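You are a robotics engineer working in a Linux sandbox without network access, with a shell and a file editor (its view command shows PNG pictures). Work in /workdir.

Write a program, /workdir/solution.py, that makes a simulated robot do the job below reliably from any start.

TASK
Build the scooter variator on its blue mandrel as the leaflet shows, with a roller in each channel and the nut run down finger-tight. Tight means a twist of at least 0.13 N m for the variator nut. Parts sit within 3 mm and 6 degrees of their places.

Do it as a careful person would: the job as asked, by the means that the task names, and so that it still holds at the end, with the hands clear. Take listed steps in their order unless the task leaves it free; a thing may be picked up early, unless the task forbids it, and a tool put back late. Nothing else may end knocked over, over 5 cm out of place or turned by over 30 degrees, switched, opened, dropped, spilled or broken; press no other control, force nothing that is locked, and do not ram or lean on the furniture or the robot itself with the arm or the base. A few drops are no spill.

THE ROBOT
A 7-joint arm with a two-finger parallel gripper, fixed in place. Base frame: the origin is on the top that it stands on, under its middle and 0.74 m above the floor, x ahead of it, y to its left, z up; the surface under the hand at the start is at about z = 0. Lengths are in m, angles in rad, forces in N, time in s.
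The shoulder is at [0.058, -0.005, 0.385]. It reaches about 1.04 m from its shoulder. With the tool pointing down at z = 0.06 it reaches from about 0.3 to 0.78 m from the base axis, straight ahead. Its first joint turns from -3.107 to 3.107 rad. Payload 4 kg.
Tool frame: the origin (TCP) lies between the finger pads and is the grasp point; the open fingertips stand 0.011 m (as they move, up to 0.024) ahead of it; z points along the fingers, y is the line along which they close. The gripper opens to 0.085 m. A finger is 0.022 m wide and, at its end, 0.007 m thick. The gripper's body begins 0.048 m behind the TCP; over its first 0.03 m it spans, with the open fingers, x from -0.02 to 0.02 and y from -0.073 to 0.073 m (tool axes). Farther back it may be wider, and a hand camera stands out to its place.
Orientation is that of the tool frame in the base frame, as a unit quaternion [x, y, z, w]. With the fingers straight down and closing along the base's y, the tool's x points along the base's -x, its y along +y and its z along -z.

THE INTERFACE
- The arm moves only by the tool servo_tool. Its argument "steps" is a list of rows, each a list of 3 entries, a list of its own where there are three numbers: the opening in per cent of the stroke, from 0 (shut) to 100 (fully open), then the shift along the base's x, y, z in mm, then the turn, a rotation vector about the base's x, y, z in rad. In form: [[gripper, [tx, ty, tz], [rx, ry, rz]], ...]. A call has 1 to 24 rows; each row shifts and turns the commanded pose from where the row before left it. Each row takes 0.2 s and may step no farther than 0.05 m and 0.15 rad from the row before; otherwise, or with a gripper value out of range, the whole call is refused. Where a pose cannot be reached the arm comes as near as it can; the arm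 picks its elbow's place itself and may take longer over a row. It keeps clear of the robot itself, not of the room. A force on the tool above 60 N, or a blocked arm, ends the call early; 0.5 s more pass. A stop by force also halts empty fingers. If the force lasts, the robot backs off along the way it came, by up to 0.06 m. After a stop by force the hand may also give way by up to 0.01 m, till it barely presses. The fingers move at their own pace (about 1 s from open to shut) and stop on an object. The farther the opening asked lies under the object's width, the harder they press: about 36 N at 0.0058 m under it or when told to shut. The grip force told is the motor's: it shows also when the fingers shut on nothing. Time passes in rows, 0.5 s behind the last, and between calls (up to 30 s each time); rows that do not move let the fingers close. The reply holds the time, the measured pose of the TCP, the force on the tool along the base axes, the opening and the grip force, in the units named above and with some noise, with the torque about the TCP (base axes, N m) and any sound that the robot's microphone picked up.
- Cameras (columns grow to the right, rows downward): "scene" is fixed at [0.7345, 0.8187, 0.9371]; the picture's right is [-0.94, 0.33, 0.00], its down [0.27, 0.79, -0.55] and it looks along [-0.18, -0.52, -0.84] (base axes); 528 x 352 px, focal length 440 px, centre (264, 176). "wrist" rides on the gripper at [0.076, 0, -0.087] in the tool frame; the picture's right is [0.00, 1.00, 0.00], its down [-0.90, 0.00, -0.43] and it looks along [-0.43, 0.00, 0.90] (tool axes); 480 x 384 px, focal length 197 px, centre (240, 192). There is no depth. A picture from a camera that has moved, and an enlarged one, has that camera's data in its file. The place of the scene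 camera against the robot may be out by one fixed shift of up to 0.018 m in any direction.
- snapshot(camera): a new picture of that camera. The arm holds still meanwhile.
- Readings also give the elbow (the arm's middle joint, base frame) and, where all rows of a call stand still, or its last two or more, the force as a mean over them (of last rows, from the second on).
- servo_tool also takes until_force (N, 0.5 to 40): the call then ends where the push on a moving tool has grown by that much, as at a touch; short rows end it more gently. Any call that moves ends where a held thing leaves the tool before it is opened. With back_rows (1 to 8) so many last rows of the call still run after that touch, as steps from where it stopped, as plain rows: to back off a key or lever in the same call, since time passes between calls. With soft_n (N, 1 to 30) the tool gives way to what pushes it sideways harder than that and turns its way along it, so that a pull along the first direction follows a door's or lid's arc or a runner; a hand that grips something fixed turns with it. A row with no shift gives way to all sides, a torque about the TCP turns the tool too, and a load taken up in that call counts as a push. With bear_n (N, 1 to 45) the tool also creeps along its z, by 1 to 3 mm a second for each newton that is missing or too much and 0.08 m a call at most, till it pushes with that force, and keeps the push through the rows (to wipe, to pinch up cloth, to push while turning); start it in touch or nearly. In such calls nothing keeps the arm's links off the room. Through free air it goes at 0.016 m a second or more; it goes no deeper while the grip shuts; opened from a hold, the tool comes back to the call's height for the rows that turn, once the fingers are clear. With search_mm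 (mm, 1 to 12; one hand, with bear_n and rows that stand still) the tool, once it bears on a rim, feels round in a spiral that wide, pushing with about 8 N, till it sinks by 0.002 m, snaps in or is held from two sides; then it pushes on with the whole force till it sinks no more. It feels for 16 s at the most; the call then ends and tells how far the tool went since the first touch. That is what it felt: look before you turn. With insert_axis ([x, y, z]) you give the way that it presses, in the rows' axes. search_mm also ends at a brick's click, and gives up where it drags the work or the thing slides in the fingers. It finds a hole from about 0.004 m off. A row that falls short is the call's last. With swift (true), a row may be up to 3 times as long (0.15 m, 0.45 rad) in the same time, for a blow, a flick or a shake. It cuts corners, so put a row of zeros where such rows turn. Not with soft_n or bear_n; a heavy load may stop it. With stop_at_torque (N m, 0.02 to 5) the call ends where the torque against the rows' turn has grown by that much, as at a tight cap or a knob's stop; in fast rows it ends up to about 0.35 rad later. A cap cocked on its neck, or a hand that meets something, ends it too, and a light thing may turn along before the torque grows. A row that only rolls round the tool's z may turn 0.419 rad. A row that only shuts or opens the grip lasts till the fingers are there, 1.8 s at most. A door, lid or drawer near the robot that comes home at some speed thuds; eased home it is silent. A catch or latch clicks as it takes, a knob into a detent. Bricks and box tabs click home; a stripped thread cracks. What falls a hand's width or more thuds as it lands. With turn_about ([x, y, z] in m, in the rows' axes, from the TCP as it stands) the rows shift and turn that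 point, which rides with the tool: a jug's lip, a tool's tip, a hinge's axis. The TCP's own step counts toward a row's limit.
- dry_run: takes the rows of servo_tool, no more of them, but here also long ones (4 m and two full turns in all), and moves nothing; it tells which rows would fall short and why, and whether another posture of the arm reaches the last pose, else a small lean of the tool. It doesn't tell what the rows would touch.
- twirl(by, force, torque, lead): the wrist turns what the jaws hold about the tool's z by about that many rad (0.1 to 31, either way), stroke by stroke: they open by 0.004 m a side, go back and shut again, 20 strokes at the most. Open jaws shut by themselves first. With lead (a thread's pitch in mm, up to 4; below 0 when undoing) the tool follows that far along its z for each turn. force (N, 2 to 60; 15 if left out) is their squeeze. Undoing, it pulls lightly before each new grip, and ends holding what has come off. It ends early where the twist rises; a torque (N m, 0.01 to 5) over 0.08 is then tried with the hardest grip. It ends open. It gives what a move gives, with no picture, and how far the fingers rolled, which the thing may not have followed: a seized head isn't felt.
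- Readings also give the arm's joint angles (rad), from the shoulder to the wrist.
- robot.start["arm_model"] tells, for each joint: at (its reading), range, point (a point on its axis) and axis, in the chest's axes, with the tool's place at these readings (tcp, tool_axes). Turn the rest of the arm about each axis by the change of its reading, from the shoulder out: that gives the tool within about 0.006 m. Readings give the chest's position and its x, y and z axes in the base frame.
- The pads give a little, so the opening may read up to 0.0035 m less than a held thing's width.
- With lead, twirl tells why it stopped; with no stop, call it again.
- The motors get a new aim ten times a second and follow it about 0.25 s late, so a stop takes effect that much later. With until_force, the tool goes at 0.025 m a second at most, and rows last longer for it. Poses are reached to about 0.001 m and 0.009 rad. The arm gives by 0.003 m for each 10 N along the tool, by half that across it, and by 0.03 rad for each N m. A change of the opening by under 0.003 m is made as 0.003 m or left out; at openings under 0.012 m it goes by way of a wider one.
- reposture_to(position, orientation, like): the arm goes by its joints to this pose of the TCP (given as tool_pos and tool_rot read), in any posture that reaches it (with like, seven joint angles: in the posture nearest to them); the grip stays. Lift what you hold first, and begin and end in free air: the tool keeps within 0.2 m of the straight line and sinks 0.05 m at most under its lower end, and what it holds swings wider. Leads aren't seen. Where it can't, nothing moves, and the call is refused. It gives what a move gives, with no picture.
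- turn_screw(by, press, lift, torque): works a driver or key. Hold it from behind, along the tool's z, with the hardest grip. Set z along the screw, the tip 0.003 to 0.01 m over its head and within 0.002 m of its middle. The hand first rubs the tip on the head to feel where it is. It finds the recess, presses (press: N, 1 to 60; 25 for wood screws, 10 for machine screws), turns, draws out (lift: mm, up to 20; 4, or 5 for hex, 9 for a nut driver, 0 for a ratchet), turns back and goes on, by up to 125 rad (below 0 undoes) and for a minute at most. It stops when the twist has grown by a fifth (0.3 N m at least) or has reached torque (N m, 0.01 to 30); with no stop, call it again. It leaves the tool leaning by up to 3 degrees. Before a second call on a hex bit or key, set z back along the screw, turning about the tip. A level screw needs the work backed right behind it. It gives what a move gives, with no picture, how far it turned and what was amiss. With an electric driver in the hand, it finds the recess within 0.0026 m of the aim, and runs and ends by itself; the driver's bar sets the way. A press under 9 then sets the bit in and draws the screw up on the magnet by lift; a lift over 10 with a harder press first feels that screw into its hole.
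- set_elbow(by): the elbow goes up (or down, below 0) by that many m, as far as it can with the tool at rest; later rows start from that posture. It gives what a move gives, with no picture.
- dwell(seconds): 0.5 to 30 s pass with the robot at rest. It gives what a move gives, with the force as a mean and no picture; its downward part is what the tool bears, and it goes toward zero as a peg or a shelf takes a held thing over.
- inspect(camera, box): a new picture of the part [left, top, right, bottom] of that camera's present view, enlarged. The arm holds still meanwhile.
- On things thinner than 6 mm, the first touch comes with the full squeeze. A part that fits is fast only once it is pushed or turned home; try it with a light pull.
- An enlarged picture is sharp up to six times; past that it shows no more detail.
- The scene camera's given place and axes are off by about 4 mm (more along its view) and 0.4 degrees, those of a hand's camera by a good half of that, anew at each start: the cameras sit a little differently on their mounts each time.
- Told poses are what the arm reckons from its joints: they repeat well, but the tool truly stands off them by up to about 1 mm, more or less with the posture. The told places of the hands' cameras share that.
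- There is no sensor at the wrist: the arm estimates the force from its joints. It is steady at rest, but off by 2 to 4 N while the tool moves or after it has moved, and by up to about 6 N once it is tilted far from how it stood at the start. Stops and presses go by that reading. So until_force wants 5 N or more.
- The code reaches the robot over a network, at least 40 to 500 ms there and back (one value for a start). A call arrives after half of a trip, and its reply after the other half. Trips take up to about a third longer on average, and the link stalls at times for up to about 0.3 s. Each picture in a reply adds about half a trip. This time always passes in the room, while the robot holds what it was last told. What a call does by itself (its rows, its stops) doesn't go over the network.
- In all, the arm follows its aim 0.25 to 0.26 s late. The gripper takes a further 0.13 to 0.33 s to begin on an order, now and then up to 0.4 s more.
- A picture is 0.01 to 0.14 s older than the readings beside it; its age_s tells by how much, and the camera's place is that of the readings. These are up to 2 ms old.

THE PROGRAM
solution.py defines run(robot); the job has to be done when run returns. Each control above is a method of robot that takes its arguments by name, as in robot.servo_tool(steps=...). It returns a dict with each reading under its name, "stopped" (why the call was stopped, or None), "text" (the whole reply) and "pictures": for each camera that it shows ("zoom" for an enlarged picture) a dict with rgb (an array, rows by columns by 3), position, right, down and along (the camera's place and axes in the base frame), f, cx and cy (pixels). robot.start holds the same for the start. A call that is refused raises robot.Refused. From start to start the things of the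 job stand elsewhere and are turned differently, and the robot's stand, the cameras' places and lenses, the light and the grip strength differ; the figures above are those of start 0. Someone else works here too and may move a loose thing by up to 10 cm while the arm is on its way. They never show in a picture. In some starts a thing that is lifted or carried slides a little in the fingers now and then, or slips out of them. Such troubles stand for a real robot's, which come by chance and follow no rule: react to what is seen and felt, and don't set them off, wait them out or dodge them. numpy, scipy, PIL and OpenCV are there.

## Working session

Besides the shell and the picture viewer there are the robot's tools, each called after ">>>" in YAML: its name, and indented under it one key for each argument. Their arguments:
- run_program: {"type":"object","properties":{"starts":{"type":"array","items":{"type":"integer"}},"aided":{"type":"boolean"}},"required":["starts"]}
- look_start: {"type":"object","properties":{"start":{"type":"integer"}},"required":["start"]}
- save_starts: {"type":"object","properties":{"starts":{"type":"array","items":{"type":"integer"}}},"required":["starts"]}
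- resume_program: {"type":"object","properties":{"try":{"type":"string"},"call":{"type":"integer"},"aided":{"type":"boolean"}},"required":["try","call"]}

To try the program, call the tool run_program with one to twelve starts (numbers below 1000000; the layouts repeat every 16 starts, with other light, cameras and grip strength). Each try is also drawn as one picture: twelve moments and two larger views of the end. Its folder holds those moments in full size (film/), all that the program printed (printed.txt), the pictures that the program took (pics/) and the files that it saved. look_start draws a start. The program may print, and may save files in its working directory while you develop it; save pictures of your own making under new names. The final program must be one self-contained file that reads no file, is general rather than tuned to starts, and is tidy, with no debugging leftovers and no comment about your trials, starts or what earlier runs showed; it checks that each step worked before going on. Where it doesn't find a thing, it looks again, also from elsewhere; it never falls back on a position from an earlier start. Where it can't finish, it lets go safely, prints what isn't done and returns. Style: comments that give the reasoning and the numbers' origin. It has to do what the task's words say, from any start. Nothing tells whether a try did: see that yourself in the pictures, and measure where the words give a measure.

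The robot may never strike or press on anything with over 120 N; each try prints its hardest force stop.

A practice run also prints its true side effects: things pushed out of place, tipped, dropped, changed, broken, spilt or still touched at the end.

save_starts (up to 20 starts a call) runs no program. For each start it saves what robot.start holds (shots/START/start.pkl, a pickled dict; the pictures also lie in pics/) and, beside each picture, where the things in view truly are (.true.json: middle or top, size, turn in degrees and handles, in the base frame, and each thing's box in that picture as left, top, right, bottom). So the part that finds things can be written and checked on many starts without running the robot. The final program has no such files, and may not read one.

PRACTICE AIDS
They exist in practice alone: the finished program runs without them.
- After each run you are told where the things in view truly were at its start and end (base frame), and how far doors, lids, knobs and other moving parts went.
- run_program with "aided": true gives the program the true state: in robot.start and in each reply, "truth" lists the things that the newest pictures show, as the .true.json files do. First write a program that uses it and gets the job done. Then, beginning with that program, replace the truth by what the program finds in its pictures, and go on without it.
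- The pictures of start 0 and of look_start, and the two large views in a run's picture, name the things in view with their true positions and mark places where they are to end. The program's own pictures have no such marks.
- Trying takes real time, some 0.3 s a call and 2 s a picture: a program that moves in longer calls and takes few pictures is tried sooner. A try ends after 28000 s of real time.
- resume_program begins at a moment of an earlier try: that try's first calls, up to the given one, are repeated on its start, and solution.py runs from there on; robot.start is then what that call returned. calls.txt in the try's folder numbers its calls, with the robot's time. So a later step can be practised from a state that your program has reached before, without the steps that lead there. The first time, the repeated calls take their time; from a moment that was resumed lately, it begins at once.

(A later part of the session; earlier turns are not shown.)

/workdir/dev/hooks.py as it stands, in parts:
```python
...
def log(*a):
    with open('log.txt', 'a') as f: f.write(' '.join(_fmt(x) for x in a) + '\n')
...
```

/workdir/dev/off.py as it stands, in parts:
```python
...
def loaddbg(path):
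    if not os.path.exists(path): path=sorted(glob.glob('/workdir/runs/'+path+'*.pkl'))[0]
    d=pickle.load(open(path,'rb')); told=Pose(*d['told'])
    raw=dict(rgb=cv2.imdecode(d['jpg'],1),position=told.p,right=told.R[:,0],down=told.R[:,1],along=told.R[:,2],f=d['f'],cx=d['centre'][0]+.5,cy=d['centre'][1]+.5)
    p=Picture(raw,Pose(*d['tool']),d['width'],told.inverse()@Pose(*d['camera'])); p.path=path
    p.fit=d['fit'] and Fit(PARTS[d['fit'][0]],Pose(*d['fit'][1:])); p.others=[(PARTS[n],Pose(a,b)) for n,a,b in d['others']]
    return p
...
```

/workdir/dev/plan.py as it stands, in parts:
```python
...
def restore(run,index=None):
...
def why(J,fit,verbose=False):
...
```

View /tmp/m.png

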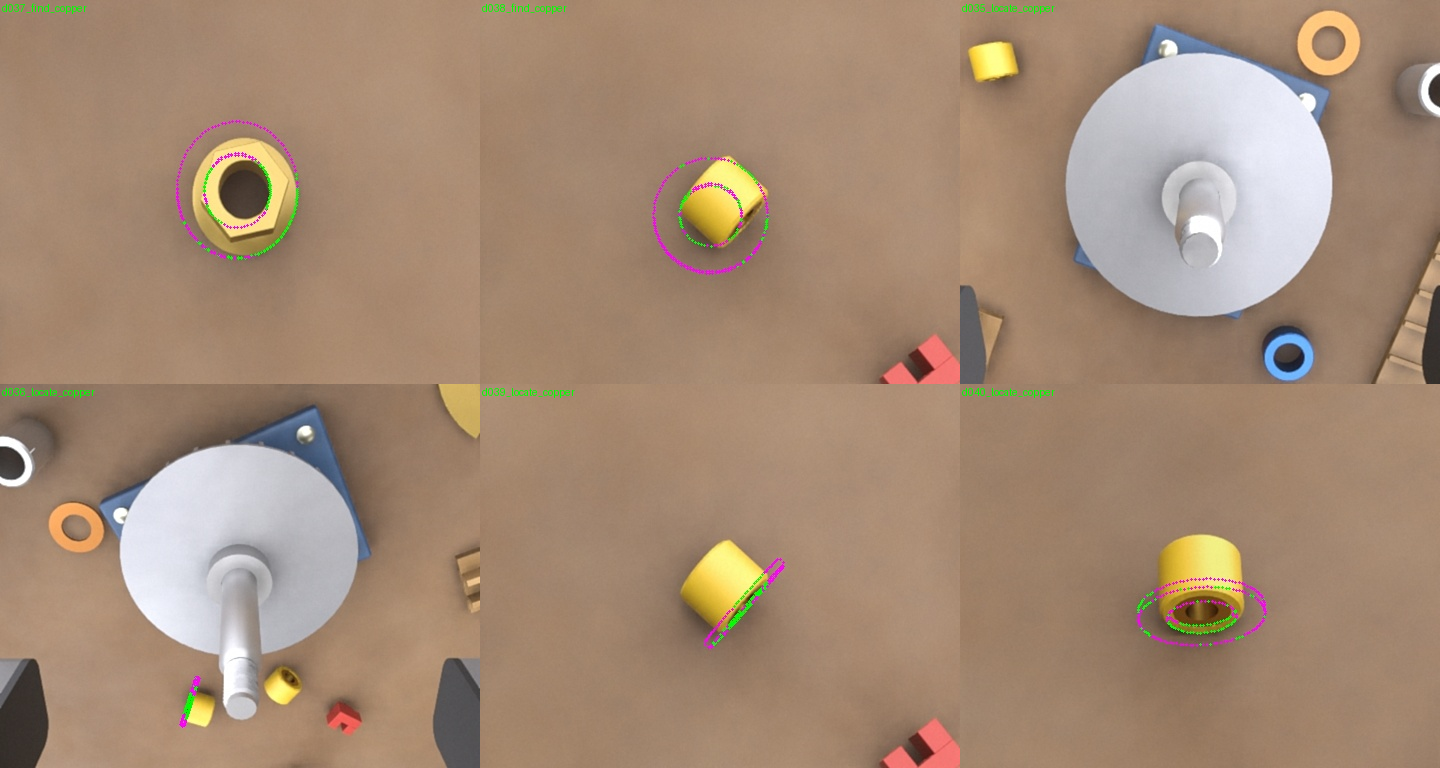

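```bash
cd /workdir/dev && cat > ins.py <<'E'
"insertion attempts per part"
import sys,glob,re,collections
S=collections.defaultdict(list); bad=[]
for pat in sys.argv[1:]:
  for f in sorted(glob.glob(f'/workdir/runs/{pat}*/log.txt')):
    part=None; tries=[]
    def flush():
        if part and tries:
            S[part].append(len(tries))
            if len(tries)>1 or tries[0][1]>4: bad.append((part,f[14:-8],[t[0] for t in tries]))
    for l in open(f):
        if l.startswith('=='): flush(); part=' '.join(l.split()[1:-3]); tries=[]
        m=re.match(r'\s+reached (\S+) over seat; left (\S+)',l)
        if m: tries.append((round(float(m[1])),float(m[2])))
    flush()
for k,v in S.items(): print(k,len(v),dict(sorted(collections.Counter(v).items())))
for b in sorted(bad): print(*b)
E
python ins.py 019 020 021 032
```

```text
starter dog 45 {1: 45}
finned drive face 44 {1: 43, 5: 1}
copper shim 40 {1: 38, 2: 1, 5: 1}
drive boss 37 {1: 37}
sliding face 37 {1: 36, 3: 1}
roller 215 {1: 207, 2: 2, 5: 6}
ramp plate 30 {1: 28, 2: 1, 7: 1}
slide guide 85 {1: 77, 2: 3, 3: 2, 4: 2, 6: 1}
spacer collar 26 {1: 25, 3: 1}
washer 25 {1: 21, 2: 2, 3: 2}
nut 25 {1: 22, 2: 3}
copper shim 032_start121 [56, 73]
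copper shim 032_start125 [54, 56, 54, 53, 10]
finned drive face 032_start121 [79, 80, 81, 82, 80]
nut 020_start4 [9, 0]
nut 032_start124 [10, 0]
nut 032_start125 [10, 0]
ramp plate 019_start2 [11, 11, 11, 11, 10, 11, 11]
ramp plate 032_start125 [21, 0]
roller 019_start5 [12, 7]
roller 019_start7 [11, 8]
roller 021_start96 [20, 20, 19, 20, 21]
roller 021_start96 [20, 20, 21, 21, 21]
roller 021_start96 [20, 22, 20, 20, 21]
roller 021_start96 [21, 20, 21, 21, 22]
roller 021_start96 [21, 21, 20, 21, 21]
roller 021_start96 [22, 21, 20, 20, 22]
slide guide 019_start3 [13, 9, 14, 12]
slide guide 019_start3 [14, 10, 9]
slide guide 019_start3 [14, 13, 17, 15, 14, 13]
slide guide 019_start3 [16, 16, 13, 12]
slide guide 020_start22 [4, -2]
slide guide 032_start117 [5, 5, 0]
slide guide 032_start125 [3, -2]
slide guide 032_start125 [5, -1]
sliding face 020_start9 [5, 3, 2]
spacer collar 032_start125 [6, 10, -1]
washer 019_start15 [19, 1]
washer 020_start14 [18, 19, 0]
washer 020_start4 [18, 18, -1]
washer 032_start125 [19, -1]
```

```bash
cd /workdir && grep -H '^mount' runs/0{19,20,21,32}*/log.txt | sed 's/runs.//; s/.log.txt:mount//' | awk '{s=$1; sub(/.*start/,"",s); print s%16, $0}' | sort -n | cut -c1-110; grep -v '^  go' runs/032_start121/log.txt | sed -n '/STATE 0/,/STATE 2/p' | cut -c1-170
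```

```text
0 019_start0 [1.3 2.2 2.1] [3.3 0.64 -0.45] mandrel [631.9 215.7 0.26] 45 9
0 021_start96 [-0.53 1.3 0.80] [0.20 2.2 2.5] mandrel [632.6 215.0 1.4] 44.9 9
0 032_start112 [-2.0 2.1 1.1] [5.2 2.4 1.4] mandrel [632.6 215.7 0.78] 45.2 9
1 020_start17 [1.4 0.02 -2.2] [-3.2 -2.8 0.71] mandrel [632.5 215.8 0.53] 45 9
1 021_start97 [1.1 3.7 1.5] [0.16 1.6 -2.8] mandrel [632.5 215.8 0.37] 45 9
1 032_start113 [1.0 -0.14 -3.1] [1.7 5.2 0.03] mandrel [633.2 214.8 0.09] 45.1 9
2 019_start2 [1.2 1.5 -1.5] [4.9 -0.37 1.6] mandrel [295.2 549.4 0.37] 90.2 9
2 021_start98 [0.77 2.0 2.5] [1.1 -7.0 3.4] mandrel [296.0 550.3 -0.17] 90 9
2 032_start114 [-2.2 -0.22 -1.9] [-0.44 -0.03 3.5] mandrel [295.1 550.3 -0.86] 90.1 9
3 019_start3 [-0.03 0.19 -4.3] [-0.19 2.7 -0.70] mandrel [632.8 216.3 -0.19] 45.2 9
3 020_start3 [-0.22 0.55 -4.5] [0.74 3.5 -2.3] mandrel [632.7 216.2 0.13] 45.3 9
3 021_start99 [-2.4 1.1 0.30] [3.1 3.2 -1.5] mandrel [632.8 214.4 -0.93] 44.9 9
3 032_start115 [-0.85 2.1 -0.25] [-1.2 0.75 0.16] mandrel [633.2 216.0 -0.08] 45 9
4 019_start4 [-1.2 1.0 -0.62] [1.3 -3.3 2.8] mandrel [295.1 600.0 -0.08] 89.9 8
4 020_start4 [-1.4 0.94 -0.86] [0.61 -2.4 0.40] mandrel [295.1 599.9 0.04] 90.1 8
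4 021_start100 [1.2 -2.0 1.2] [2.1 -2.8 1.2] mandrel [295.4 599.2 -0.13] 90 8
4 032_start116 [-1.0 0.48 -1.5] [-1.7 1.2 -1.7] mandrel [294.3 600.2 0.66] 90.1 8
5 019_start5 [-2.4 -1.0 -10.1] [0.44 -1.1 1.8] mandrel [632.2 215.2 0.15] 45.1 9
5 021_start101 [2.3 3.8 -2.1] [0.28 0.95 -6.9] mandrel [633.5 215.8 0.20] 45.3 8
5 032_start117 [1.6 4.0 -6.7] [1.8 -0.44 2.5] mandrel [633.2 215.1 -0.07] 45 9
6 020_start22 [-2.4 -1.2 -1.2] [-1.6 4.8 -2.0] mandrel [490.8 145.5 0.33] 45.2 10
6 021_start102 [-0.06 1.2 -2.9] [2.5 -0.31 -0.55] mandrel [492.0 144.8 -0.26] 45.1 10
6 032_start118 [1.3 1.3 -1.2] [-2.0 -1.2 3.8] mandrel [491.0 144.0 0.07] 45.2 10
7 019_start7 [-0.54 -2.8 5.3] [-1.5 5.6 -3.4] mandrel [245.9 500.0 0.14] 90.2 10
7 020_start23 [-1.9 0.34 -5.2] [5.4 -0.68 0.09] mandrel [244.7 500.4 0.27] 90 10
7 021_start103 [0.09 0.03 -1.1] [4.8 2.5 -0.74] mandrel [244.8 500.3 0.40] 89.9 10
7 032_start119 [1.5 -0.59 1.7] [-2.4 -3.8 1.2] mandrel [244.9 499.9 0.02] 90 10
8 019_start8 [4.3 1.4 -2.3] [0.33 -2.4 -2.7] mandrel [245.1 500.6 0.10] 90 10
8 021_start104 [2.6 2.8 1.1] [3.2 0.33 -2.9] mandrel [244.9 499.9 0.37] 90.1 10
9 020_start9 [-0.10 -1.0 -2.6] [5.9 -3.9 -3.5] mandrel [632.8 215.4 0.24] 45.1 9
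9 032_start121 [-0.97 3.3 0.51] [1.7 1.6 2.2] mandrel [633.8 215.8 0.36] 44.9 8
10 019_start10 [0.06 1.1 -1.7] [2.2 -5.4 1.8] mandrel [527.1 179.7 0.21] 44.9 10
10 020_start10 [-0.12 1.4 -1.8] [3.0 -4.2 0.21] mandrel [527.1 179.7 0.54] 45 10
10 021_start106 [1.1 -1.4 -1.5] [5.1 2.7 0.07] mandrel [527.4 180.4 0.31] 45 10
10 032_start122 [3.4 0.30 0.92] [2.1 -0.71 1.3] mandrel [527.7 180.2 0.01] 44.9 10
11 020_start27 [-0.91 0.03 3.0] [-1.5 -2.7 1.7] mandrel [631.8 215.7 0.25] 44.9 9
12 019_start12 [-0.64 0.11 -2.3] [2.5 -1.2 0.19] mandrel [293.9 550.3 0.05] 90.1 9
12 020_start12 [-0.94 -0.07 -2.3] [2.0 -0.32 -1.1] mandrel [293.8 550.2 -0.03] 90.1 9
12 021_start108 [-1.9 0.78 -0.92] [-0.01 4.2 -2.9] mandrel [296.7 549.9 0.33] 90.1 9
12 032_start124 [2.4 -2.5 0.61] [-0.18 -0.90 4.7] mandrel [295.4 548.8 0.66] 90.1 9
13 019_start13 [-1.0 0.12 -0.06] [-1.1 -2.5 -0.24] mandrel [294.2 600.0 0.30] 89.9 8
13 020_start13 [-1.2 0.23 -0.28] [-0.89 -2.2 -0.34] mandrel [294.2 600.0 0.67] 90 8
13 032_start125 [1.2 -0.16 -2.1] [0.29 -1.7 -8.2] mandrel [295.2 600.9 1.3] 90.2 8
14 020_start14 [0.53 1.8 -1.5] [2.9 7.3 -1.6] mandrel [294.3 550.3 1.6] 90 9
15 019_start15 [0.65 2.3 0.64] [-4.7 0.68 1.0] mandrel [491.5 145.6 -0.16] 44.8 10
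15 020_start31 [3.9 -1.9 -1.6] [4.6 -1.0 -3.0] mandrel [490.8 144.0 0.08] 45 10
15 021_start111 [2.4 1.2 -1.4] [1.3 -0.01 -2.6] mandrel [491.7 144.7 0.36] 45.1 10
STATE 0 call 85
== starter dog 0 t 112
  d011_find_starter 0.888 at [634.3 453.2 5.6] 0.599 []
  grip cost 0.548 yaw/tilt 0.357 5 open 0.0574 turn None r 0.73
  d012_hover_starter 0.879 at [634.1 453.3 6.2] [-0.22 0.06 0.61]
  lower  miss [-0.00 0.13 -0.62] [1.1, 0.9, -0.4]
  closed 43.9 for 45.4 24.1
  d013_hand_starter 0.818 at [633.4 215.3 163.9] [-1.0 0.23 -0.25] [-0.17 0.63 3.6] 
  lower  miss [-0.69 -0.72 -0.40] [-1.2, -0.1, 0.4]
  reached 55.6 over seat; left -0.399
  d014_check_starter 0.881 at [632.8 215.4 30.7] [0.84 0.84 0.84]
  off [-1.0 -0.46 0.81] -3.92
STATE 1 call 118
== finned drive face 0 t 165
  d015_find_finned 0.992 at [763.7 407.5 15.8] 0.907 [('sliding face', 0.35)]
  grip cost 0.605 yaw/tilt 0.406 20 open 0.0422 turn None r 0.812
  d016_hover_finned 0.982 at [762.9 407.0 15.5] [-0.74 -0.50 -0.24]
  lower  miss [-0.12 -0.27 -0.24] [0.3, 1.3, 0.3]
  closed 29.9 for 30.2 23.6
  d017_hand_finned 0.952 at [632.9 216.7 174.7] [-0.87 0.27 -0.49] [0.07 0.18 -0.31] 
  lower stopped in row 10: the force on the tool changed by as much  miss [-0.55 -0.11 61.1] [-0.2, 0.4, -2.9]
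  reached 79.1 over seat; left 61.1
  d018_hand_finned 0.973 at [633.8 216.5 176.1] [-0.53 0.01 -0.42] [-0.22 -3.3 -0.21] 
  lower stopped in row 11: the force on the tool changed by as much  miss [-0.27 -0.11 62.2] [-0.5, 0.8, -3.2]
  reached 80.2 over seat; left 62.2
  d019_hand_finned 0.954 at [634.2 216.4 175.2] [-0.43 -0.00 -0.68] [0.05 -3.3 0.24] 
  lower stopped in row 11: the force on the tool changed by as much  miss [-0.12 0.74 65.1] [0.0, 0.9, -2.5]
  reached 81.1 over seat; left 65.1
  d020_hand_finned 0.941 at [634.7 215.8 175.0] [-0.66 -0.04 -0.26] [-0.17 -4.2 0.37] 
  lower stopped in row 11: the force on the tool changed by as much  miss [-0.15 -0.99 84.4] [-0.8, 0.7, -4.2]
  reached 82.4 over seat; left 82.4
  d021_hand_finned 1 at [634.7 216.5 175.0] [-1.0 0.01 -0.16] [-0.40 -5.1 0.48] 
  lower stopped in row 11: the force on the tool changed by as much  miss [0.38 0.31 81.9] [-0.6, 0.6, -4.9]
  reached 79.9 over seat; left 79.9
SETBACK it won't go into its place at [628.9 214.4 206.5]
  aside [0.33 0.22 0.06] 20
  lower  miss [0.24 -0.41 -0.29] [0.5, 1.5, -3.0]
== finned drive face 1 t 275
  d022_find_finned 0.972 at [337.4 215.4 15.5] 0.872 [('sliding face', 0.33)]
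  grip cost 0.221 yaw/tilt -7.81 0 open 0.0422 turn None r 0.351
  d023_hover_finned 0.959 at [336.7 215.1 15.9] [-0.70 -0.27 0.39]
  lower  miss [-0.26 0.29 0.30] [-0.6, 0.8, 0.4]
  closed 29.2 for 30.2 23.7
  d024_hand_finned 0.977 at [633.4 215.4 175.0] [-1.0 0.25 -0.06] [-0.13 -0.11 0.38] 
  lower  miss [-0.52 -0.63 0.61] [-2.5, 1.0, -2.7]
  reached 24.6 over seat; left 0.607
  d025_check_finned 0.992 at [633.7 215.6 50.2] [1.00 1.00 1.00]
  off [-0.08 -0.22 0.37] -4.26
STATE 2 call 202
```

```bash
cd /workdir && grep -v '^  go' runs/032_start125/log.txt | grep -v REFUSED | grep -E '^==|_hand_|lower|reached|off |_turn_|grip cost|INJECT|SETBACK' | sed 's/stopped in row \(.*\): the force on the tool changed by as much a\?/STOP\1/' | awk '/^==/{p=($2!="roller" && $2!="slide")} p' | cut -c1-130 | head -150
```

```text
== starter dog 0 t 179
  grip cost 0.541 yaw/tilt 8.1 0 open 0.0574 turn None r 0.585
  lower  miss [-0.12 -0.14 -0.45] [-0.1, -0.1, 1.4]
  d019_hand_starter 0.869 at [294.2 601.3 165.4] [-0.22 0.11 0.18] [-0.15 0.71 0.13] 
  lower  miss [0.10 -0.41 -0.59] [1.7, -2.5, 0.6]
  reached 55.4 over seat; left -0.587
  off [-1.3 -1.3 -0.06] -19.7
== finned drive face 0 t 229
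  grip cost 0.605 yaw/tilt 8.37 20 open 0.0422 turn None r 0.825
  lower  miss [-0.84 -0.05 -0.36] [-0.6, 0.1, 0.8]
INJECT drop at [231.0 698.1 124.9]
SETBACK it slipped out at [231.2 698.8 125.1]
== finned drive face 1 t 311
  grip cost 0.126 yaw/tilt 88.6 3.24 open 0.0422 turn None r 0.723
  lower  miss [0.19 0.42 0.44] [-1.3, -1.1, 0.9]
  d030_hand_finned 0.888 at [294.2 602.1 176.3] [-0.25 0.05 -0.32] [0.35 -0.08 0.50] 
  lower  miss [-0.02 -1.1 -1.2] [-0.4, -3.8, -1.7]
  reached 14.8 over seat; left -1.19
  off [-0.74 -1.2 -1.2] -108
== copper shim 0 t 411
  grip cost 0.797 yaw/tilt 2.39 0 open 0.0422 turn None r 0.485
  lower  miss [-0.35 0.02 -0.11] [-0.9, 0.5, 0.8]
  d035_hand_copper 0.961 at [294.5 600.4 161.5] [-1.0 0.09 0.07] [-0.16 0.18 0.03] 
  lower STOP9 miss [-0.39 -1.5 36.5] [-1.3, -1.3, 2.4]
  reached 54.5 over seat; left 36.5
  d036_hand_copper 0.87 at [295.5 601.6 162.6] [-0.01 0.00 -0.40] [-0.74 -18.5 -2.2] 
  lower STOP9 miss [0.98 0.14 39.6] [-1.3, -2.2, 1.9]
  reached 55.6 over seat; left 39.6
  d037_hand_copper 0.952 at [295.4 602.5 164.0] [-0.29 0.02 -0.64] [-0.38 -13.2 -0.02] 
  lower STOP10 miss [-0.22 0.33 56.2] [-0.3, -0.5, 1.8]
  reached 54.2 over seat; left 54.2
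  d038_hand_copper 0.981 at [294.6 601.0 163.1] [-0.15 -0.02 -0.36] [-1.7 -24.1 -0.80] 
  lower STOP10 miss [0.33 -0.13 54.9] [-0.1, -0.3, -0.2]
  reached 53 over seat; left 52.9
  d039_hand_copper 0.556 at [293.6 602.0 168.2] [0.69 -0.15 0.11] [0.42 -21.4 -1.8] 
  lower  miss [1.2 1.1 11.9] [-1.7, -5.4, 16.8]
  reached 10.2 over seat; left 9.87
SETBACK it won't go into its place at [283.6 587.0 167.3]
  lower  miss [-0.34 1.4 1.0] [-0.1, -0.1, 2.8]
== copper shim 1 t 501
  grip cost 6 yaw/tilt 4.51 30 open 0.0422 turn 0 r 0.574
  lower  miss [-0.52 0.44 0.25] [-0.6, 0.2, 1.9]
  lower  miss [-0.11 0.46 2.0] [-1.2, -1.3, 5.9]
  grip cost 0.795 yaw/tilt -0.975 0 open 0.0422 turn None r 0.488
  lower  miss [0.34 -0.48 0.23] [-0.4, -0.1, 0.4]
INJECT drop at [254.5 563.0 180.9]
SETBACK it slipped out at [254.4 563.0 180.9]
== copper shim 2 t 599
  grip cost 6.01 yaw/tilt -23.9 30 open 0.0422 turn 0 r 0.542
  lower  miss [-0.01 0.29 0.03] [-0.9, -1.2, 1.1]
  lower STOP10 miss [-0.24 0.16 2.1] [-1.0, 0.0, 1.7]
  grip cost 0.794 yaw/tilt -1.96 0 open 0.0422 turn None r 0.49
  lower  miss [-0.14 -0.25 -0.39] [-1.1, -0.6, 0.9]
  d059_hand_copper 0.956 at [295.1 600.5 161.2] [-0.18 0.12 -0.40] [-0.32 0.14 -0.38] 
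  lower  miss [0.19 -0.42 0.09] [-0.8, -3.3, 1.8]
  reached 18.1 over seat; left 0.0914
  off [-0.67 -0.51 -1.1] 11.7
== drive boss 0 t 759
  grip cost 0.0499 yaw/tilt 15 5 open 0.036 turn None r 0.73
  lower  miss [0.40 -0.21 -0.02] [-1.4, -0.3, -0.1]
  d063_hand_drive 0.909 at [294.7 601.6 179.0] [-0.38 0.09 -0.36] [-0.28 -0.06 0.32] 
  lower  miss [0.04 -1.4 0.70] [-1.0, -5.5, 2.5]
  reached 6.7 over seat; left 0.701
  off [-0.76 -2.0 -2.2] -11.6
  off [-0.00 -0.66 0.60] -18.7
== sliding face 0 t 820
  grip cost 1 yaw/tilt 2.68 30 open 0.0482 turn None r 0.868
  lower  miss [0.05 -0.10 -0.05] [-0.3, -0.9, -0.5]
  d068_hand_sliding 0.976 at [294.2 601.1 180.5] [-0.52 0.17 -0.32] [-0.23 -0.03 -0.07] 
  lower  miss [-0.26 -0.89 1.3] [-1.4, -5.0, 0.5]
  reached -0.66 over seat; left -0.66
  off [-0.62 0.02 -0.67] 0.499
== ramp plate 0 t 1339
  grip cost 0.0163 yaw/tilt -35.9 0 open 0.0422 turn None r 0.515
  lower  miss [0.21 -0.55 -0.19] [-1.7, 0.6, 0.4]
  d112_hand_ramp 0.899 at [295.0 601.5 168.4] [-0.09 0.15 -0.27] [-0.33 0.21 -0.05] 
  d113_turn_sliding 0.831 at [294.8 600.9 88.7] 0.0893 [-0.37 0.09 66.4]
  lower STOP9 miss [0.46 -0.42 22.8] [-2.2, -0.2, -1.7]
  reached 20.8 over seat; left 20.8
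  d114_hand_ramp 0.901 at [294.9 601.1 168.7] [-0.24 -0.00 -0.10] [0.05 -3.8 0.11] 
  d115_turn_sliding 0.842 at [294.7 600.9 88.7] -0.0174 [-0.45 0.06 66.4]
  lower  miss [-0.04 -0.70 1.7] [-2.4, -6.6, 3.5]
  reached -0.285 over seat; left -0.282
  off [-0.61 -0.02 -0.76] -120
== spacer collar 0 t 1765
  grip cost 6.6e-05 yaw/tilt -0.812 0 open 0.038 turn None r 0.464
  lower  miss [-0.06 0.20 -0.27] [-1.0, 0.1, 0.4]
  d149_hand_spacer 0.944 at [294.2 601.9 167.6] [0.58 0.10 -0.12] [-0.19 -0.16 -2.1] 
  d150_turn_ramp 0.821 at [294.8 600.5 107.4] -1.32 [-0.38 -0.37 97.6]
  d151_turn_sliding 0.854 at [294.7 600.6 89.0] 0.0623 [-0.44 -0.28 66.7]
  lower STOP8 miss [0.72 -0.31 8.2] [-1.6, 0.5, -1.2]
  reached 6.25 over seat; left 6.25
  d152_hand_spacer 0.95 at [294.4 601.0 167.6] [-0.21 0.01 -0.35] [0.71 -6.2 -5.1] 
  d153_turn_ramp 0.825 at [294.8 600.8 107.1] 0.0633 [-0.35 -0.05 97.3]
  d154_turn_sliding 0.802 at [294.8 600.9 88.8] -0.0412 [-0.38 0.02 66.5]
  lower STOP8 miss [0.05 0.96 12.1] [-1.3, -0.8, 0.3]
  reached 10.1 over seat; left 10.1
  d155_hand_spacer 0.947 at [294.2 601.8 167.8] [0.02 -0.00 -0.30] [-0.49 -0.57 -1.3] 
  d156_turn_ramp 0.783 at [294.9 600.7 106.9] -0.0406 [-0.26 -0.18 97.1]
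  d157_turn_sliding 0.801 at [295.0 600.9 88.7] 0.00691 [-0.21 0.03 66.4]
  lower  miss [-0.23 -0.44 1.2] [-1.8, -0.6, 2.3]
  reached -0.835 over seat; left -0.839
  off [-0.54 -0.97 -0.56] 49
== washer 0 t 1861
  grip cost 0.6 yaw/tilt -2.07 0 open 0.0402 turn None r 0.425
  lower  miss [-0.19 -0.20 0.25] [-2.2, 1.1, 1.3]
  d162_hand_washer 0.946 at [294.6 600.9 162.5] [-1.1 0.11 0.07] [-0.46 0.18 -1.6] 
  d163_turn_ramp 0.875 at [294.9 600.9 107.1] 0.00573 [-0.28 0.04 97.3]
  d164_turn_sliding 0.842 at [294.9 601.0 88.9] 0.0206 [-0.32 0.13 66.6]
  lower STOP5 miss [0.83 1.6 20.6] [-2.2, 0.7, -1.5]
  reached 18.6 over seat; left 18.6
  d165_hand_washer 0.859 at [294.7 602.2 162.7] [-0.56 -0.01 0.07] [-3.2 -12.7 0.35] 
  d166_turn_ramp 0.857 at [294.8 600.8 107.3] 0.0193 [-0.41 -0.06 97.5]
  d167_turn_sliding 0.836 at [294.7 600.8 89.0] 0.00919 [-0.49 -0.02 66.6]
  lower  miss [-0.02 -1.2 0.64] [-1.7, -0.5, 2.8]
  reached -1.37 over seat; left -1.36
  off [-0.37 -0.26 -0.54] -21
== nut 0 t 1937
  grip cost 4.72 yaw/tilt -84.7 -5 open 0.034 turn 0 r 0.648
  lower  miss [0.18 0.19 -0.45] [-1.6, -0.6, 0.4]
INJECT drop at [327.8 437.7 89.5]
SETBACK it slipped out at [327.9 437.7 89.4]
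== nut 1 t 1986
  grip cost 0.00517 yaw/tilt -23.5 0 open 0.034 turn None r 0.51
  lower  miss [0.03 -0.04 0.03] [-1.6, 0.1, 0.5]
  d173_hand_nut 0.891 at [294.4 601.9 167.1] [0.19 0.17 -0.02] [-0.29 0.50 -0.11] 
  d174_turn_ramp 0.832 at [294.7 601.0 107.0] 0.0113 [-0.51 0.16 97.2]
  d175_turn_sliding 0.829 at [294.6 601.1 88.9] 0.0167 [-0.56 0.22 66.6]
  lower STOP4 miss [0.42 0.66 11.6] [-2.2, 0.0, 0.9]
  reached 9.6 over seat; left 9.6
  d176_hand_nut 0.872 at [294.3 601.5 167.4] [-0.08 -0.02 -0.03] [0.09 -1.1 0.25] 
  d177_turn_ramp 0.846 at [294.7 600.9 107.2] 0.0188 [-0.43 0.08 97.3]
  d178_turn_sliding 0.841 at [294.7 601.0 89.0] -0.029 [-0.48 0.14 66.7]
  lower STOP4 miss [0.65 -0.96 1.9] [-0.1, -0.8, 1.3]
  reached -0.0666 over seat; left -0.065
  off [0.38 -0.37 -1.1] 41.1
  lower  miss [0.05 -0.05 -0.04] [-1.2, -0.1, 1.5]
  lower  miss [0.15 -0.05 0.04] [-1.8, -0.3, 0.8]
  lower  miss [0.55 -0.15 0.32] [-2.4, 0.1, -0.3]
  lower  miss [-0.15 0.25 0.16] [-1.1, 0.1, -0.6]
  off [0.02 -0.81 -1.4] 92.8
```

```bash
cd /workdir/dev && cat > ins2.py <<'E'
"lateral miss and force at the end of insertions (radial), per run"
import sys,glob,re,numpy as np
names=['starter','finned','copper','drive','sliding','ramp','spacer','washer']
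M=[];F=[];T=[]
for pat in sys.argv[1:]:
  for f in sorted(glob.glob(f'/workdir/runs/{pat}*/log.txt')):
    L=open(f).read().split('\n'); m=[l for l in L if l.startswith('mount')]
    if not m: continue
    c=np.array(m[0].split('mandrel [')[1].split(']')[0].split(),float); r=c[:2]-[60,0]; r/=np.linalg.norm(r); t=np.array([-r[1],r[0]])
    row={};first={};hand={}
    for l in L:
        if l.startswith('=='): part=l.split()[1]
        if '_hand_' in l and 'FAILED' not in l: hand.setdefault(part,np.array(l.split('[')[2].split(']')[0].split(),float))
        if l.startswith('  lower'): last=l
        if l.startswith('  reached'):
            ok=float(l.split()[-1])<2; first.setdefault(part,ok)
            if ok and part not in row:
                mi=np.array(last.split('miss [')[1].split(']')[0].split(),float); fo=np.array(eval('['+last.split('[')[-1]))
                row[part]=(mi[:2]@r,fo[:2]@r,mi[:2]@t)
    M.append([row.get(n,[np.nan]*3)[0] for n in names]);F.append([row.get(n,[np.nan]*3)[1] for n in names]);T.append([row.get(n,[np.nan]*3)[2] for n in names])
    print('%-13s'%f[14:-8],'z%4.1f'%c[2],' '.join(('%5.1f/%4.1f%s'%(*row[n][:2],' ' if first[n] else '*') if n in row else ' '*10+('*' if n in first else ' ')) for n in names),'| shim',hand.get('copper'))
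import numpy.ma as ma
for A in (M,F,T):
    A=ma.masked_invalid(np.array(A)); print('mean',A.mean(0).round(2),'sd',A.std(0).round(2)); print(ma.corrcoef(A.T).round(1)[:2])
E
python ins2.py 019 020 021 032
```

```text
019_start0    z 0.3   0.7/ 2.0    1.2/ 1.5    0.6/ 0.8    0.7/-0.6    0.6/ 1.3    0.7/ 0.8    0.8/-2.0    0.8/ 0.4  | shim [ 1.1  -0.19 -0.22]
019_start10   z 0.2  -0.5/ 2.6    0.3/ 2.5    0.2/ 2.2    0.0/ 3.0   -0.1/ 2.5                                      | shim [-0.   -0.11 -0.03]
019_start12   z 0.1  -0.2/ 0.8   -0.3/-1.0    0.0/-1.4   -0.3/-1.1   -0.2/-2.9                                      | shim [ 0.57  0.01 -0.63]
019_start13   z 0.3   0.5/-0.5    0.2/ 1.0    0.1/-0.3    0.1/ 0.1    0.6/ 2.1                                      | shim [ 0.23 -0.24  0.09]
019_start15   z-0.2   0.4/-0.2    0.0/-0.6   -0.1/ 0.2   -0.1/-1.3    0.2/-0.3   -0.1/-0.1   -0.1/-2.5    0.5/ 0.2* | shim [-0.05  0.32  0.01]
019_start2    z 0.4   0.7/ 0.0    0.6/-0.1    0.7/-0.7    0.4/-0.3    0.5/-0.5    0.1/-0.1*   0.5/-0.9    0.4/-1.4  | shim [ 0.44 -0.77  0.01]
019_start3    z-0.2   0.8/ 0.9   -0.1/-0.6   -0.8/-0.4   -0.4/-0.9    0.2/-1.4   -0.3/-3.3                          | shim [ 0.37  0.45 -1.9 ]
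019_start4    z-0.1  -0.0/ 0.7   -0.2/ 0.4   -0.7/ 1.2                                                              | shim [-0.25 -0.3   0.5 ]
019_start5    z 0.1   0.5/ 3.1    0.7/ 1.4    0.5/ 0.4    0.9/ 2.4    0.6/ 1.2    0.9/ 0.6    0.7/-1.4    0.2/-0.2  | shim [ 1.   -0.16  0.19]
019_start7    z 0.1   0.3/ 0.5   -0.5/ 0.7    0.0/-1.0   -0.2/-1.3   -0.1/-0.1    0.1/-1.5   -0.2/-1.4    0.4/-1.2  | shim [ 0.93 -0.37 -0.66]
019_start8    z 0.1   0.0/ 1.7   -0.6/-1.8   -0.4/ 0.2   -0.7/-4.9    0.0/-0.4   -0.3/-2.4   -0.6/-3.5   -0.7/-4.2  | shim [-0.15  0.37 -0.29]
020_start10   z 0.5  -0.0/ 2.0    0.2/ 1.9    0.2/ 1.7    0.2/-0.1   -0.4/ 2.6   -0.0/ 1.6    0.3/ 2.4    0.5/ 0.5  | shim [-0.34 -0.1  -0.03]
020_start12   z-0.0  -0.0/ 0.5   -0.0/ 0.1    0.2/-0.2    0.4/-1.5    0.4/-2.6    0.1/-1.4    0.3/-1.5    0.2/-1.8  | shim [ 0.05 -0.14 -0.52]
020_start13   z 0.7   0.4/ 1.3    0.2/-0.1   -0.1/ 1.3    0.2/ 0.8    0.0/ 2.4   -0.2/-1.1    0.3/-0.9   -0.2/-0.2  | shim [-0.04 -0.33  0.63]
020_start14   z 1.6   0.3/ 1.2   -0.5/ 0.8   -0.3/ 1.7   -0.0/-0.4   -0.1/-2.0    0.2/-0.9   -0.2/ 0.8   -0.3/ 2.5* | shim [ 0.12 -0.38 -0.3 ]
020_start17   z 0.5   0.0/ 0.8   -0.4/ 0.6   -0.5/ 0.9    0.2/-1.2   -0.2/-2.0                                      | shim [-0.7   0.11  0.51]
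020_start22   z 0.3   0.5/ 2.3    0.3/-0.2    0.3/-1.4    0.2/-0.8    0.2/-1.9    0.2/-1.7   -0.3/-4.1   -0.3/-1.4  | shim [ 0.2  -0.53 -0.06]
020_start23   z 0.3  -0.1/ 2.7   -0.4/ 0.3   -0.1/-0.3   -0.3/-1.4   -0.1/-0.4   -0.3/-2.3   -0.5/-1.5   -0.5/-1.7  | shim [-0.23  0.35 -0.53]
020_start27   z 0.2   0.7/ 3.5    0.1/ 3.2    0.4/ 0.3    0.6/ 0.9    0.6/ 4.3    0.8/-0.5    0.6/ 1.7    0.2/-0.0  | shim [ 0.65  0.07 -0.62]
020_start3    z 0.1   0.2/-1.5    0.1/ 0.8   -0.2/ 0.2    0.4/-1.9   -0.2/-2.9    0.1/-1.4    0.7/-1.5   -0.1/-4.2  | shim [ 0.25  0.4  -0.18]
020_start31   z 0.1   0.2/ 1.9    0.1/ 1.3    0.5/ 0.2    0.1/-0.3    0.7/-0.3    0.2/ 1.7    0.4/-0.3    0.6/-0.5  | shim [0.06 0.19 0.35]
020_start4    z 0.0   0.2/ 2.4   -0.2/-0.7   -0.1/ 0.7    0.2/ 0.5    0.3/-0.1   -0.3/ 0.4   -0.0/-1.2   -0.1/ 3.6* | shim [-0.42 -0.35  0.99]
020_start9    z 0.2   0.3/-0.7    0.3/ 0.1   -0.1/ 1.1   -0.1/ 0.5    0.3/ 3.2*   0.0/-1.1   -0.1/ 0.5   -0.1/-0.6  | shim [ 0.35  0.09 -0.5 ]
021_start100  z-0.1   0.6/-0.5    0.0/-1.8   -0.2/-0.9   -0.1/-2.6    0.2/-1.3    0.1/-0.5   -0.0/-1.7              | shim [-0.23 -0.64  0.35]
021_start101  z 0.2   0.1/ 1.7   -0.5/-0.2                                                                          | shim None
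021_start102  z-0.3   0.1/ 1.8   -0.5/-2.0                                                                          | shim None
021_start103  z 0.4   1.3/ 2.4    0.2/-0.4    0.2/ 0.8    0.7/-1.3    0.7/-0.7    0.7/-1.6                          | shim [ 0.78 -0.26 -0.81]
021_start104  z 0.4   0.1/ 1.0    0.4/ 1.4                                                                          | shim None
021_start106  z 0.3   0.5/-0.7   -0.2/-1.0    0.1/ 0.5   -1.4/-4.2    0.3/-1.0                                      | shim [-0.61 -0.12 -0.02]
021_start108  z 0.3  -0.1/ 0.3   -1.0/-3.7   -0.7/-2.0   -0.5/-3.4   -0.3/-4.6   -0.8/-5.4   -0.4/-3.5   -0.4/-2.5  | shim [-0.49 -0.16 -0.18]
021_start111  z 0.4   0.1/-0.0   -0.4/-0.7   -0.2/-1.2   -0.3/-1.1    0.2/-1.7                                      | shim [ 0.13  0.17 -0.37]
021_start96   z 1.4  -0.4/ 3.1   -0.1/-0.4   -0.3/ 2.6    0.4/ 3.0   -0.0/ 0.8                                      | shim [ 0.67 -0.08 -0.53]
021_start97   z 0.4   0.4/-0.4   -0.0/ 1.2   -0.1/ 0.5    0.5/ 0.6    0.2/ 0.2    0.2/-1.4   -0.3/-2.5    0.3/-3.2  | shim [-0.46  0.01  0.11]
021_start98   z-0.2  -0.5/ 0.8   -0.7/-2.4                                                                          | shim None
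021_start99   z-0.9   0.2/ 1.5                                                                                      | shim None
032_start112  z 0.8                                                                                                 | shim None
032_start113  z 0.1                                                                                                 | shim None
032_start114  z-0.9  -0.2/-0.3                                                                                      | shim None
032_start115  z-0.1   0.1/ 0.5    0.2/ 0.3   -0.5/-2.7   -0.2/-0.7    0.0/-0.3   -0.3/-3.7                          | shim [-0.84  0.26  0.18]
032_start116  z 0.7   0.6/ 1.7   -0.3/ 1.1   -0.1/-1.4   -0.2/-1.2    0.1/-0.4   -0.2/-3.6   -0.6/-2.9   -0.9/-1.6  | shim [-0.42  0.38 -0.19]
032_start117  z-0.1   0.3/ 1.4   -0.1/-2.4   -0.2/-1.3   -0.3/-2.9    0.1/-1.6   -0.1/-2.8   -0.3/-5.5   -0.0/-3.1  | shim [-0.1  -0.3  -0.57]
032_start118  z 0.1   0.6/-0.4    0.2/ 0.8    0.3/ 0.5   -0.1/-1.5    0.2/-1.3   -0.1/-2.4    0.7/-2.0   -0.6/-1.6  | shim [-0.07  0.27 -0.78]
032_start119  z 0.0   0.3/ 2.3   -0.4/ 0.6    0.2/ 1.5   -0.1/-1.2    0.5/-1.0                                      | shim [ 0.47  0.04 -0.15]
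032_start121  z 0.4  -0.9/-1.2   -0.7/-2.0*           *                                                             | shim [-1.3   0.26 -0.42]
032_start122  z 0.0   0.4/-0.1   -0.3/ 0.4   -0.3/ 0.4    0.1/-0.1    0.2/-1.3   -0.1/-1.6   -0.1/-0.6    0.6/-1.1  | shim [ 0.39  0.18 -0.29]
032_start124  z 0.7   0.6/ 1.9    0.4/-1.6    0.4/-3.2    0.4/-1.8    0.5/-1.9    0.4/-5.8   -0.1/-1.7   -0.4/-2.4  | shim [ 0.16 -0.47 -0.02]
032_start125  z 1.3  -0.3/-1.7   -1.0/-3.7   -0.3/-3.4*  -1.3/-5.5   -0.9/-5.2   -0.7/-7.0*  -0.5/-1.2*  -1.1/-1.1* | shim [-1.    0.09  0.07]
mean [0.21 -0.08 -0.03 0.0 0.16 0.04 0.03 -0.05] sd [0.4 0.44 0.36 0.48 0.35 0.39 0.44 0.49]
[[1.0 0.5 0.4 0.3 0.6 0.5 0.3 0.2]
 [0.5 1.0 0.7 0.7 0.6 0.8 0.8 0.6]]
mean [0.95 -0.12 -0.05 -0.91 -0.53 -1.67 -1.5 -1.07] sd [1.29 1.47 1.38 1.82 2.0 2.03 1.68 1.76]
[[1.0 0.4 0.3 0.5 0.5 0.3 0.1 0.4]
 [0.4 1.0 0.5 0.7 0.7 0.7 0.6 0.3]]
mean [0.08 0.06 0.07 0.06 0.04 0.06 0.14 0.08] sd [0.37 0.35 0.36 0.43 0.27 0.44 0.42 0.4]
[[1.0 0.8 0.7 0.9 0.7 0.9 0.8 0.7]
 [0.8 1.0 0.7 0.9 0.7 0.9 0.7 0.6]]
```

```bash
cd /workdir/dev && cat > ins3.py <<'E'
import sys,glob,re,numpy as np, collections
D=collections.defaultdict(list)
for pat in sys.argv[1:]:
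  for f in sorted(glob.glob(f'/workdir/runs/{pat}*/log.txt')):
    L=open(f).read().split('\n'); m=[l for l in L if l.startswith('mount')]
    if not m: continue
    c=np.array(m[0].split('mandrel [')[1].split(']')[0].split(),float); r=c[:2]-[60,0]; r/=np.linalg.norm(r); t=np.array([-r[1],r[0]]); B=np.array([r,t])
    vec=lambda l:B@np.array(l.split('miss [')[1].split(']')[0].split(),float)[:2]
    for i,l in enumerate(L):
        if l.startswith('=='): part=l.split()[1]
        if l.startswith('  reached') and float(l.split()[-1])<2 and L[i-2].startswith('  lower') and L[i-3].startswith('  go'):
            fo=B@np.array(eval('['+L[i-2].split('[')[-1]))[:2]
            D[part].append([*vec(L[i-3]),*vec(L[i-2]),*fo])
for k,v in D.items():
    v=np.array(v); print('%-8s'%k,len(v),'mean',v.mean(0).round(2),'sd',v.std(0).round(2),'corr go/end',np.corrcoef(v[:,0],v[:,2])[0,1].round(2),np.corrcoef(v[:,1],v[:,3])[0,1].round(2),'end/force',np.corrcoef(v[:,2],v[:,4])[0,1].round(2),np.corrcoef(v[:,3],v[:,5])[0,1].round(2))
E
python ins3.py 019 020 021 032
```

```text
starter  45 mean [-0.01  0.    0.21  0.08  0.95 -0.17] sd [0.3  0.35 0.4  0.37 1.29 1.59] corr go/end -0.1 0.09 end/force 0.15 0.49
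finned   43 mean [-0.07  0.03 -0.08  0.06 -0.12  0.05] sd [0.42 0.39 0.44 0.35 1.47 1.32] corr go/end -0.34 0.18 end/force 0.58 0.49
copper   38 mean [ 0.05  0.15 -0.03  0.07 -0.05 -0.19] sd [0.28 0.35 0.36 0.36 1.38 1.27] corr go/end 0.15 0.14 end/force 0.1 0.39
drive    37 mean [-0.13 -0.04  0.    0.06 -0.91 -0.2 ] sd [0.36 0.37 0.48 0.43 1.82 1.6 ] corr go/end -0.05 0.13 end/force 0.69 0.58
sliding  37 mean [-0.05 -0.1   0.16  0.04 -0.53 -0.04] sd [0.32 0.32 0.35 0.27 2.   1.29] corr go/end 0.12 -0.14 end/force 0.4 -0.05
roller   209 mean [ 0.03 -0.01  0.04  0.01  0.14 -0.21] sd [0.33 0.34 0.3  0.29 1.1  1.11] corr go/end 0.24 0.56 end/force 0.03 0.12
ramp     29 mean [ 0.1   0.01  0.04  0.06 -1.67 -0.14] sd [0.4  0.24 0.39 0.44 2.03 1.27] corr go/end 0.26 0.27 end/force 0.51 0.34
slide    81 mean [-0.01 -0.02  0.2   0.01  0.06 -0.33] sd [0.35 0.33 0.41 0.35 1.44 1.52] corr go/end 0.37 0.37 end/force 0.32 -0.0
spacer   26 mean [-0.07  0.01  0.03  0.14 -1.5  -0.17] sd [0.43 0.3  0.44 0.42 1.68 1.19] corr go/end 0.31 0.07 end/force 0.41 0.04
washer   25 mean [-0.41  0.01 -0.05  0.08 -1.07 -0.67] sd [0.42 0.27 0.49 0.4  1.76 1.42] corr go/end 0.14 -0.0 end/force 0.27 0.14
nut      25 mean [-0.03  0.07 -0.15  0.1  -0.25 -0.07] sd [0.36 0.38 0.51 0.65 1.49 1.39] corr go/end 0.13 0.43 end/force 0.29 0.03
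```

```bash
cd /workdir; grep -v '^  go' runs/032_start121/log.txt | grep -v REFUSED | sed -n '/d044/,$p' | cut -c1-140 | head -40; cd dev; cat > t_z.py <<'E'
from plan import *
run='032_start121'
f=[x for x in sorted(glob.glob(f'/workdir/runs/{run}/*find_copper.pkl'))][-1]
J=restore(run,2); p=loaddbg(f); print(p.fit.middle); why(J,p.fit)
E
python t_z.py | awk '{printf "%s; ", $0}' | sed 's/  */ /g' | cut -c1-3500
```

```text
  d044_find_copper 0.991 at [717.8 248.8 0.81] 0.698 [('nut', 0.46)]
  d045_find_drive 0.894 at [750.4 210.1 17.6] 0.536 [('washer', 0.45)]
  grip cost 0.014 yaw/tilt -38.9 0 open 0.036 turn None r 0.722
  d046_hover_drive 0.907 at [749.8 209.8 17.9] [-0.54 -0.23 0.29]
  lower  miss [-0.13 0.27 0.96] [-0.6, 0.0, -0.8]
  closed 23.8 for 24 24.4
  aside [0.46 0.24 0.04] 0
INJECT drop at [714.5 213.7 156.5]
SETBACK there is no room for the fingers at [715.7 214.0 191.6]
== copper shim 2 t 669
  d047_locate_copper 0.481 at [625.2 322.1 30.9] False None
  d048_locate_copper 0.481 at [625.2 322.1 30.9] False None
  d049_find_copper 0.993 at [717.5 249.0 0.90] 0.703 [('nut', 0.56)]
  d050_find_drive 0.905 at [715.4 213.9 17.6] 0.675 []
  grip cost 7.13 yaw/tilt -10.3 -5 open 0.036 turn 0 r 0.692
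  d051_hover_drive 0.934 at [715.2 213.8 17.5] [-0.23 -0.10 -0.12]
  lower  miss [-0.41 -0.53 -0.29] [0.0, 0.4, -1.6]
  closed 23.8 for 24 24
  aside [0.46 0.24 0.06] -5
  lower  miss [-0.50 0.26 1.5] [-0.6, 0.1, 3.8]
SETBACK there is no room for the fingers at [464.6 242.1 100.6]
== copper shim 3 t 761
  d052_locate_copper 0.451 at [625.5 321.6 33.9] False None
  d053_locate_copper 0.451 at [625.5 321.6 33.9] False None
  d054_find_copper 0.987 at [717.6 249.2 0.78] 0.694 [('nut', 0.45)]
SETBACK there is no room for the fingers at [722.0 238.6 235.9]
== copper shim 4 t 805
  d055_locate_copper 0.505 at [626.1 318.7 34.9] False None
  d056_locate_copper 0.505 at [626.1 318.7 34.9] False None
  d057_find_copper 0.962 at [717.9 248.7 0.90] 0.655 [('nut', 0.53)]
SETBACK there is no room for the fingers at [619.1 292.5 224.8]
== copper shim 5 t 853
  d058_locate_copper 0.469 at [626.0 317.3 36.6] False None
  d059_locate_copper 0.469 at [626.0 317.3 36.6] False None
  d060_find_copper 0.49 at [512.1 -47.0 0.97] 0.13 [('roller', 0.62), ('nut', 0.93)]
  d061_find_copper 0.991 at [717.7 248.9 0.76] 0.704 [('nut', 0.48)]
SETBACK there is no room for the fingers at [726.6 251.8 235.6]
== copper shim 6 t 913
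  d062_locate_copper 0.46 at [626.2 318.0 34.4] False None
  d063_locate_copper 0.46 at [626.2 318.0 34.4] False None
[0.7175 0.249 0.0007]; (-168, 'floor') 40; (-168, 'mandrel(634,216)') 2; (-168, 'posture') 7; (-167, 'floor') 2; (-167, 'mandrel(634,216)') 1; (-153, 'floor') 36; (-153, 'mandrel(634,216)') 1; (-153, 'posture') 7; (-152, 'floor') 6; (-152, 'mandrel(634,216)') 2; (-138, 'floor') 34; (-138, 'posture') 7; (-137, 'floor') 8; (-137, 'mandrel(634,216)') 3; (-124, 'floor') 4; (-124, 'posture') 2; (-123, 'floor') 28; (-123, 'posture') 5; (-122, 'floor') 10; (-122, 'mandrel(634,216)') 3; (-109, 'floor') 6; (-109, 'posture') 3; (-108, 'floor') 26; (-108, 'posture') 4; (-107, 'floor') 10; (-107, 'mandrel(634,216)') 3; (-94, 'floor') 6; (-94, 'posture') 3; (-93, 'floor') 26; (-93, 'posture') 4; (-92, 'floor') 10; (-92, 'mandrel(634,216)') 2; (-92, 'posture') 1; (-79, 'floor') 6; (-79, 'mandrel(634,216)') 2; (-79, 'posture') 1; (-78, 'floor') 26; (-78, 'mandrel(634,216)') 4; (-77, 'floor') 10; (-77, 'posture') 3; (-64, 'floor') 6; (-64, 'mandrel(634,216)') 2; (-63, 'floor') 26; (-63, 'mandrel(634,216)') 5; (-62, 'floor') 10; (-62, 'posture') 3; (-49, 'floor') 2; (-49, 'mandrel(634,216)') 1; (-48, 'floor') 30; (-48, 'mandrel(634,216)') 6; (-47, 'floor') 10; (-47, 'posture') 3; (-33, 'floor') 34; (-33, 'mandrel(634,216)') 7; (-32, 'floor') 8; (-32, 'posture') 3; (-18, 'floor') 38; (-18, 'mandrel(634,216)') 7; (-18, 'posture') 1; (-17, 'floor') 4; (-17, 'posture') 2; (-3, 'floor') 42; (-3, 'mandrel(634,216)') 7; (-3, 'posture') 3; (12, 'floor') 32; (12, 'mandrel(634,216)') 2; (12, 'posture') 3; (13, 'floor') 10; (13, 'mandrel(634,216)') 5; (27, 'floor') 28; (27, 'mandrel(634,216)') 1; (27, 'posture') 3; (28, 'floor') 14; (28, 'mandrel(634,216)') 6; (42, 'floor') 26; (42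, 'posture') 3; (43, 'floor') 16; (43, 'mandrel(634,216)') 7; (57, 'floor') 24; (57, 'posture') 3; (58, 'floor') 18; (58, 'mandrel(634,216)') 7; (72, 'floor') 24; (72, 'posture') 3; (73, 'floor') 16; (73, 'mandrel(634,216)') 6; (74, 'floor') 2; (74, 'mandrel(634,216)') 1; (87, 'floor') 24; (87, 'posture') 3; (88, 'floor') 14; (88, 'mandrel(634,216)') 2; (88, 'posture') 4; (89, 'floor') 4; (89, 'posture') 1; (102, 'floor') 24; (102, 'mandrel(634,216)') 3; (103, 'floor') 16; (103, 'posture') 6; (104, 'floor') 2; (104, 'posture') 1; (117, 'floor') 24; (117, 'mandrel(634,216)') 3; (118, 'floor') 16; (118, 'posture') 7; (119, 'floor') 2; (132, 'floor') 24; (132, 'mandrel(634,216)') 3; (133, 'floor') 18; (133, 'posture') 7; (147, 'floor') 26; (147, 'mandrel(634,216)') 3; (148, 'floor') 16; (148, 'posture') 7; (162, 'floor') 30; (162, 'mandrel(634,216)') 3; (162, 'posture') 1; (163, 'floor') 12; (163, 'posture') 6; (177, 'floor') 42; (177, 'mandrel(634,216)') 1; (177, 'posture') 9; ok []; 
```

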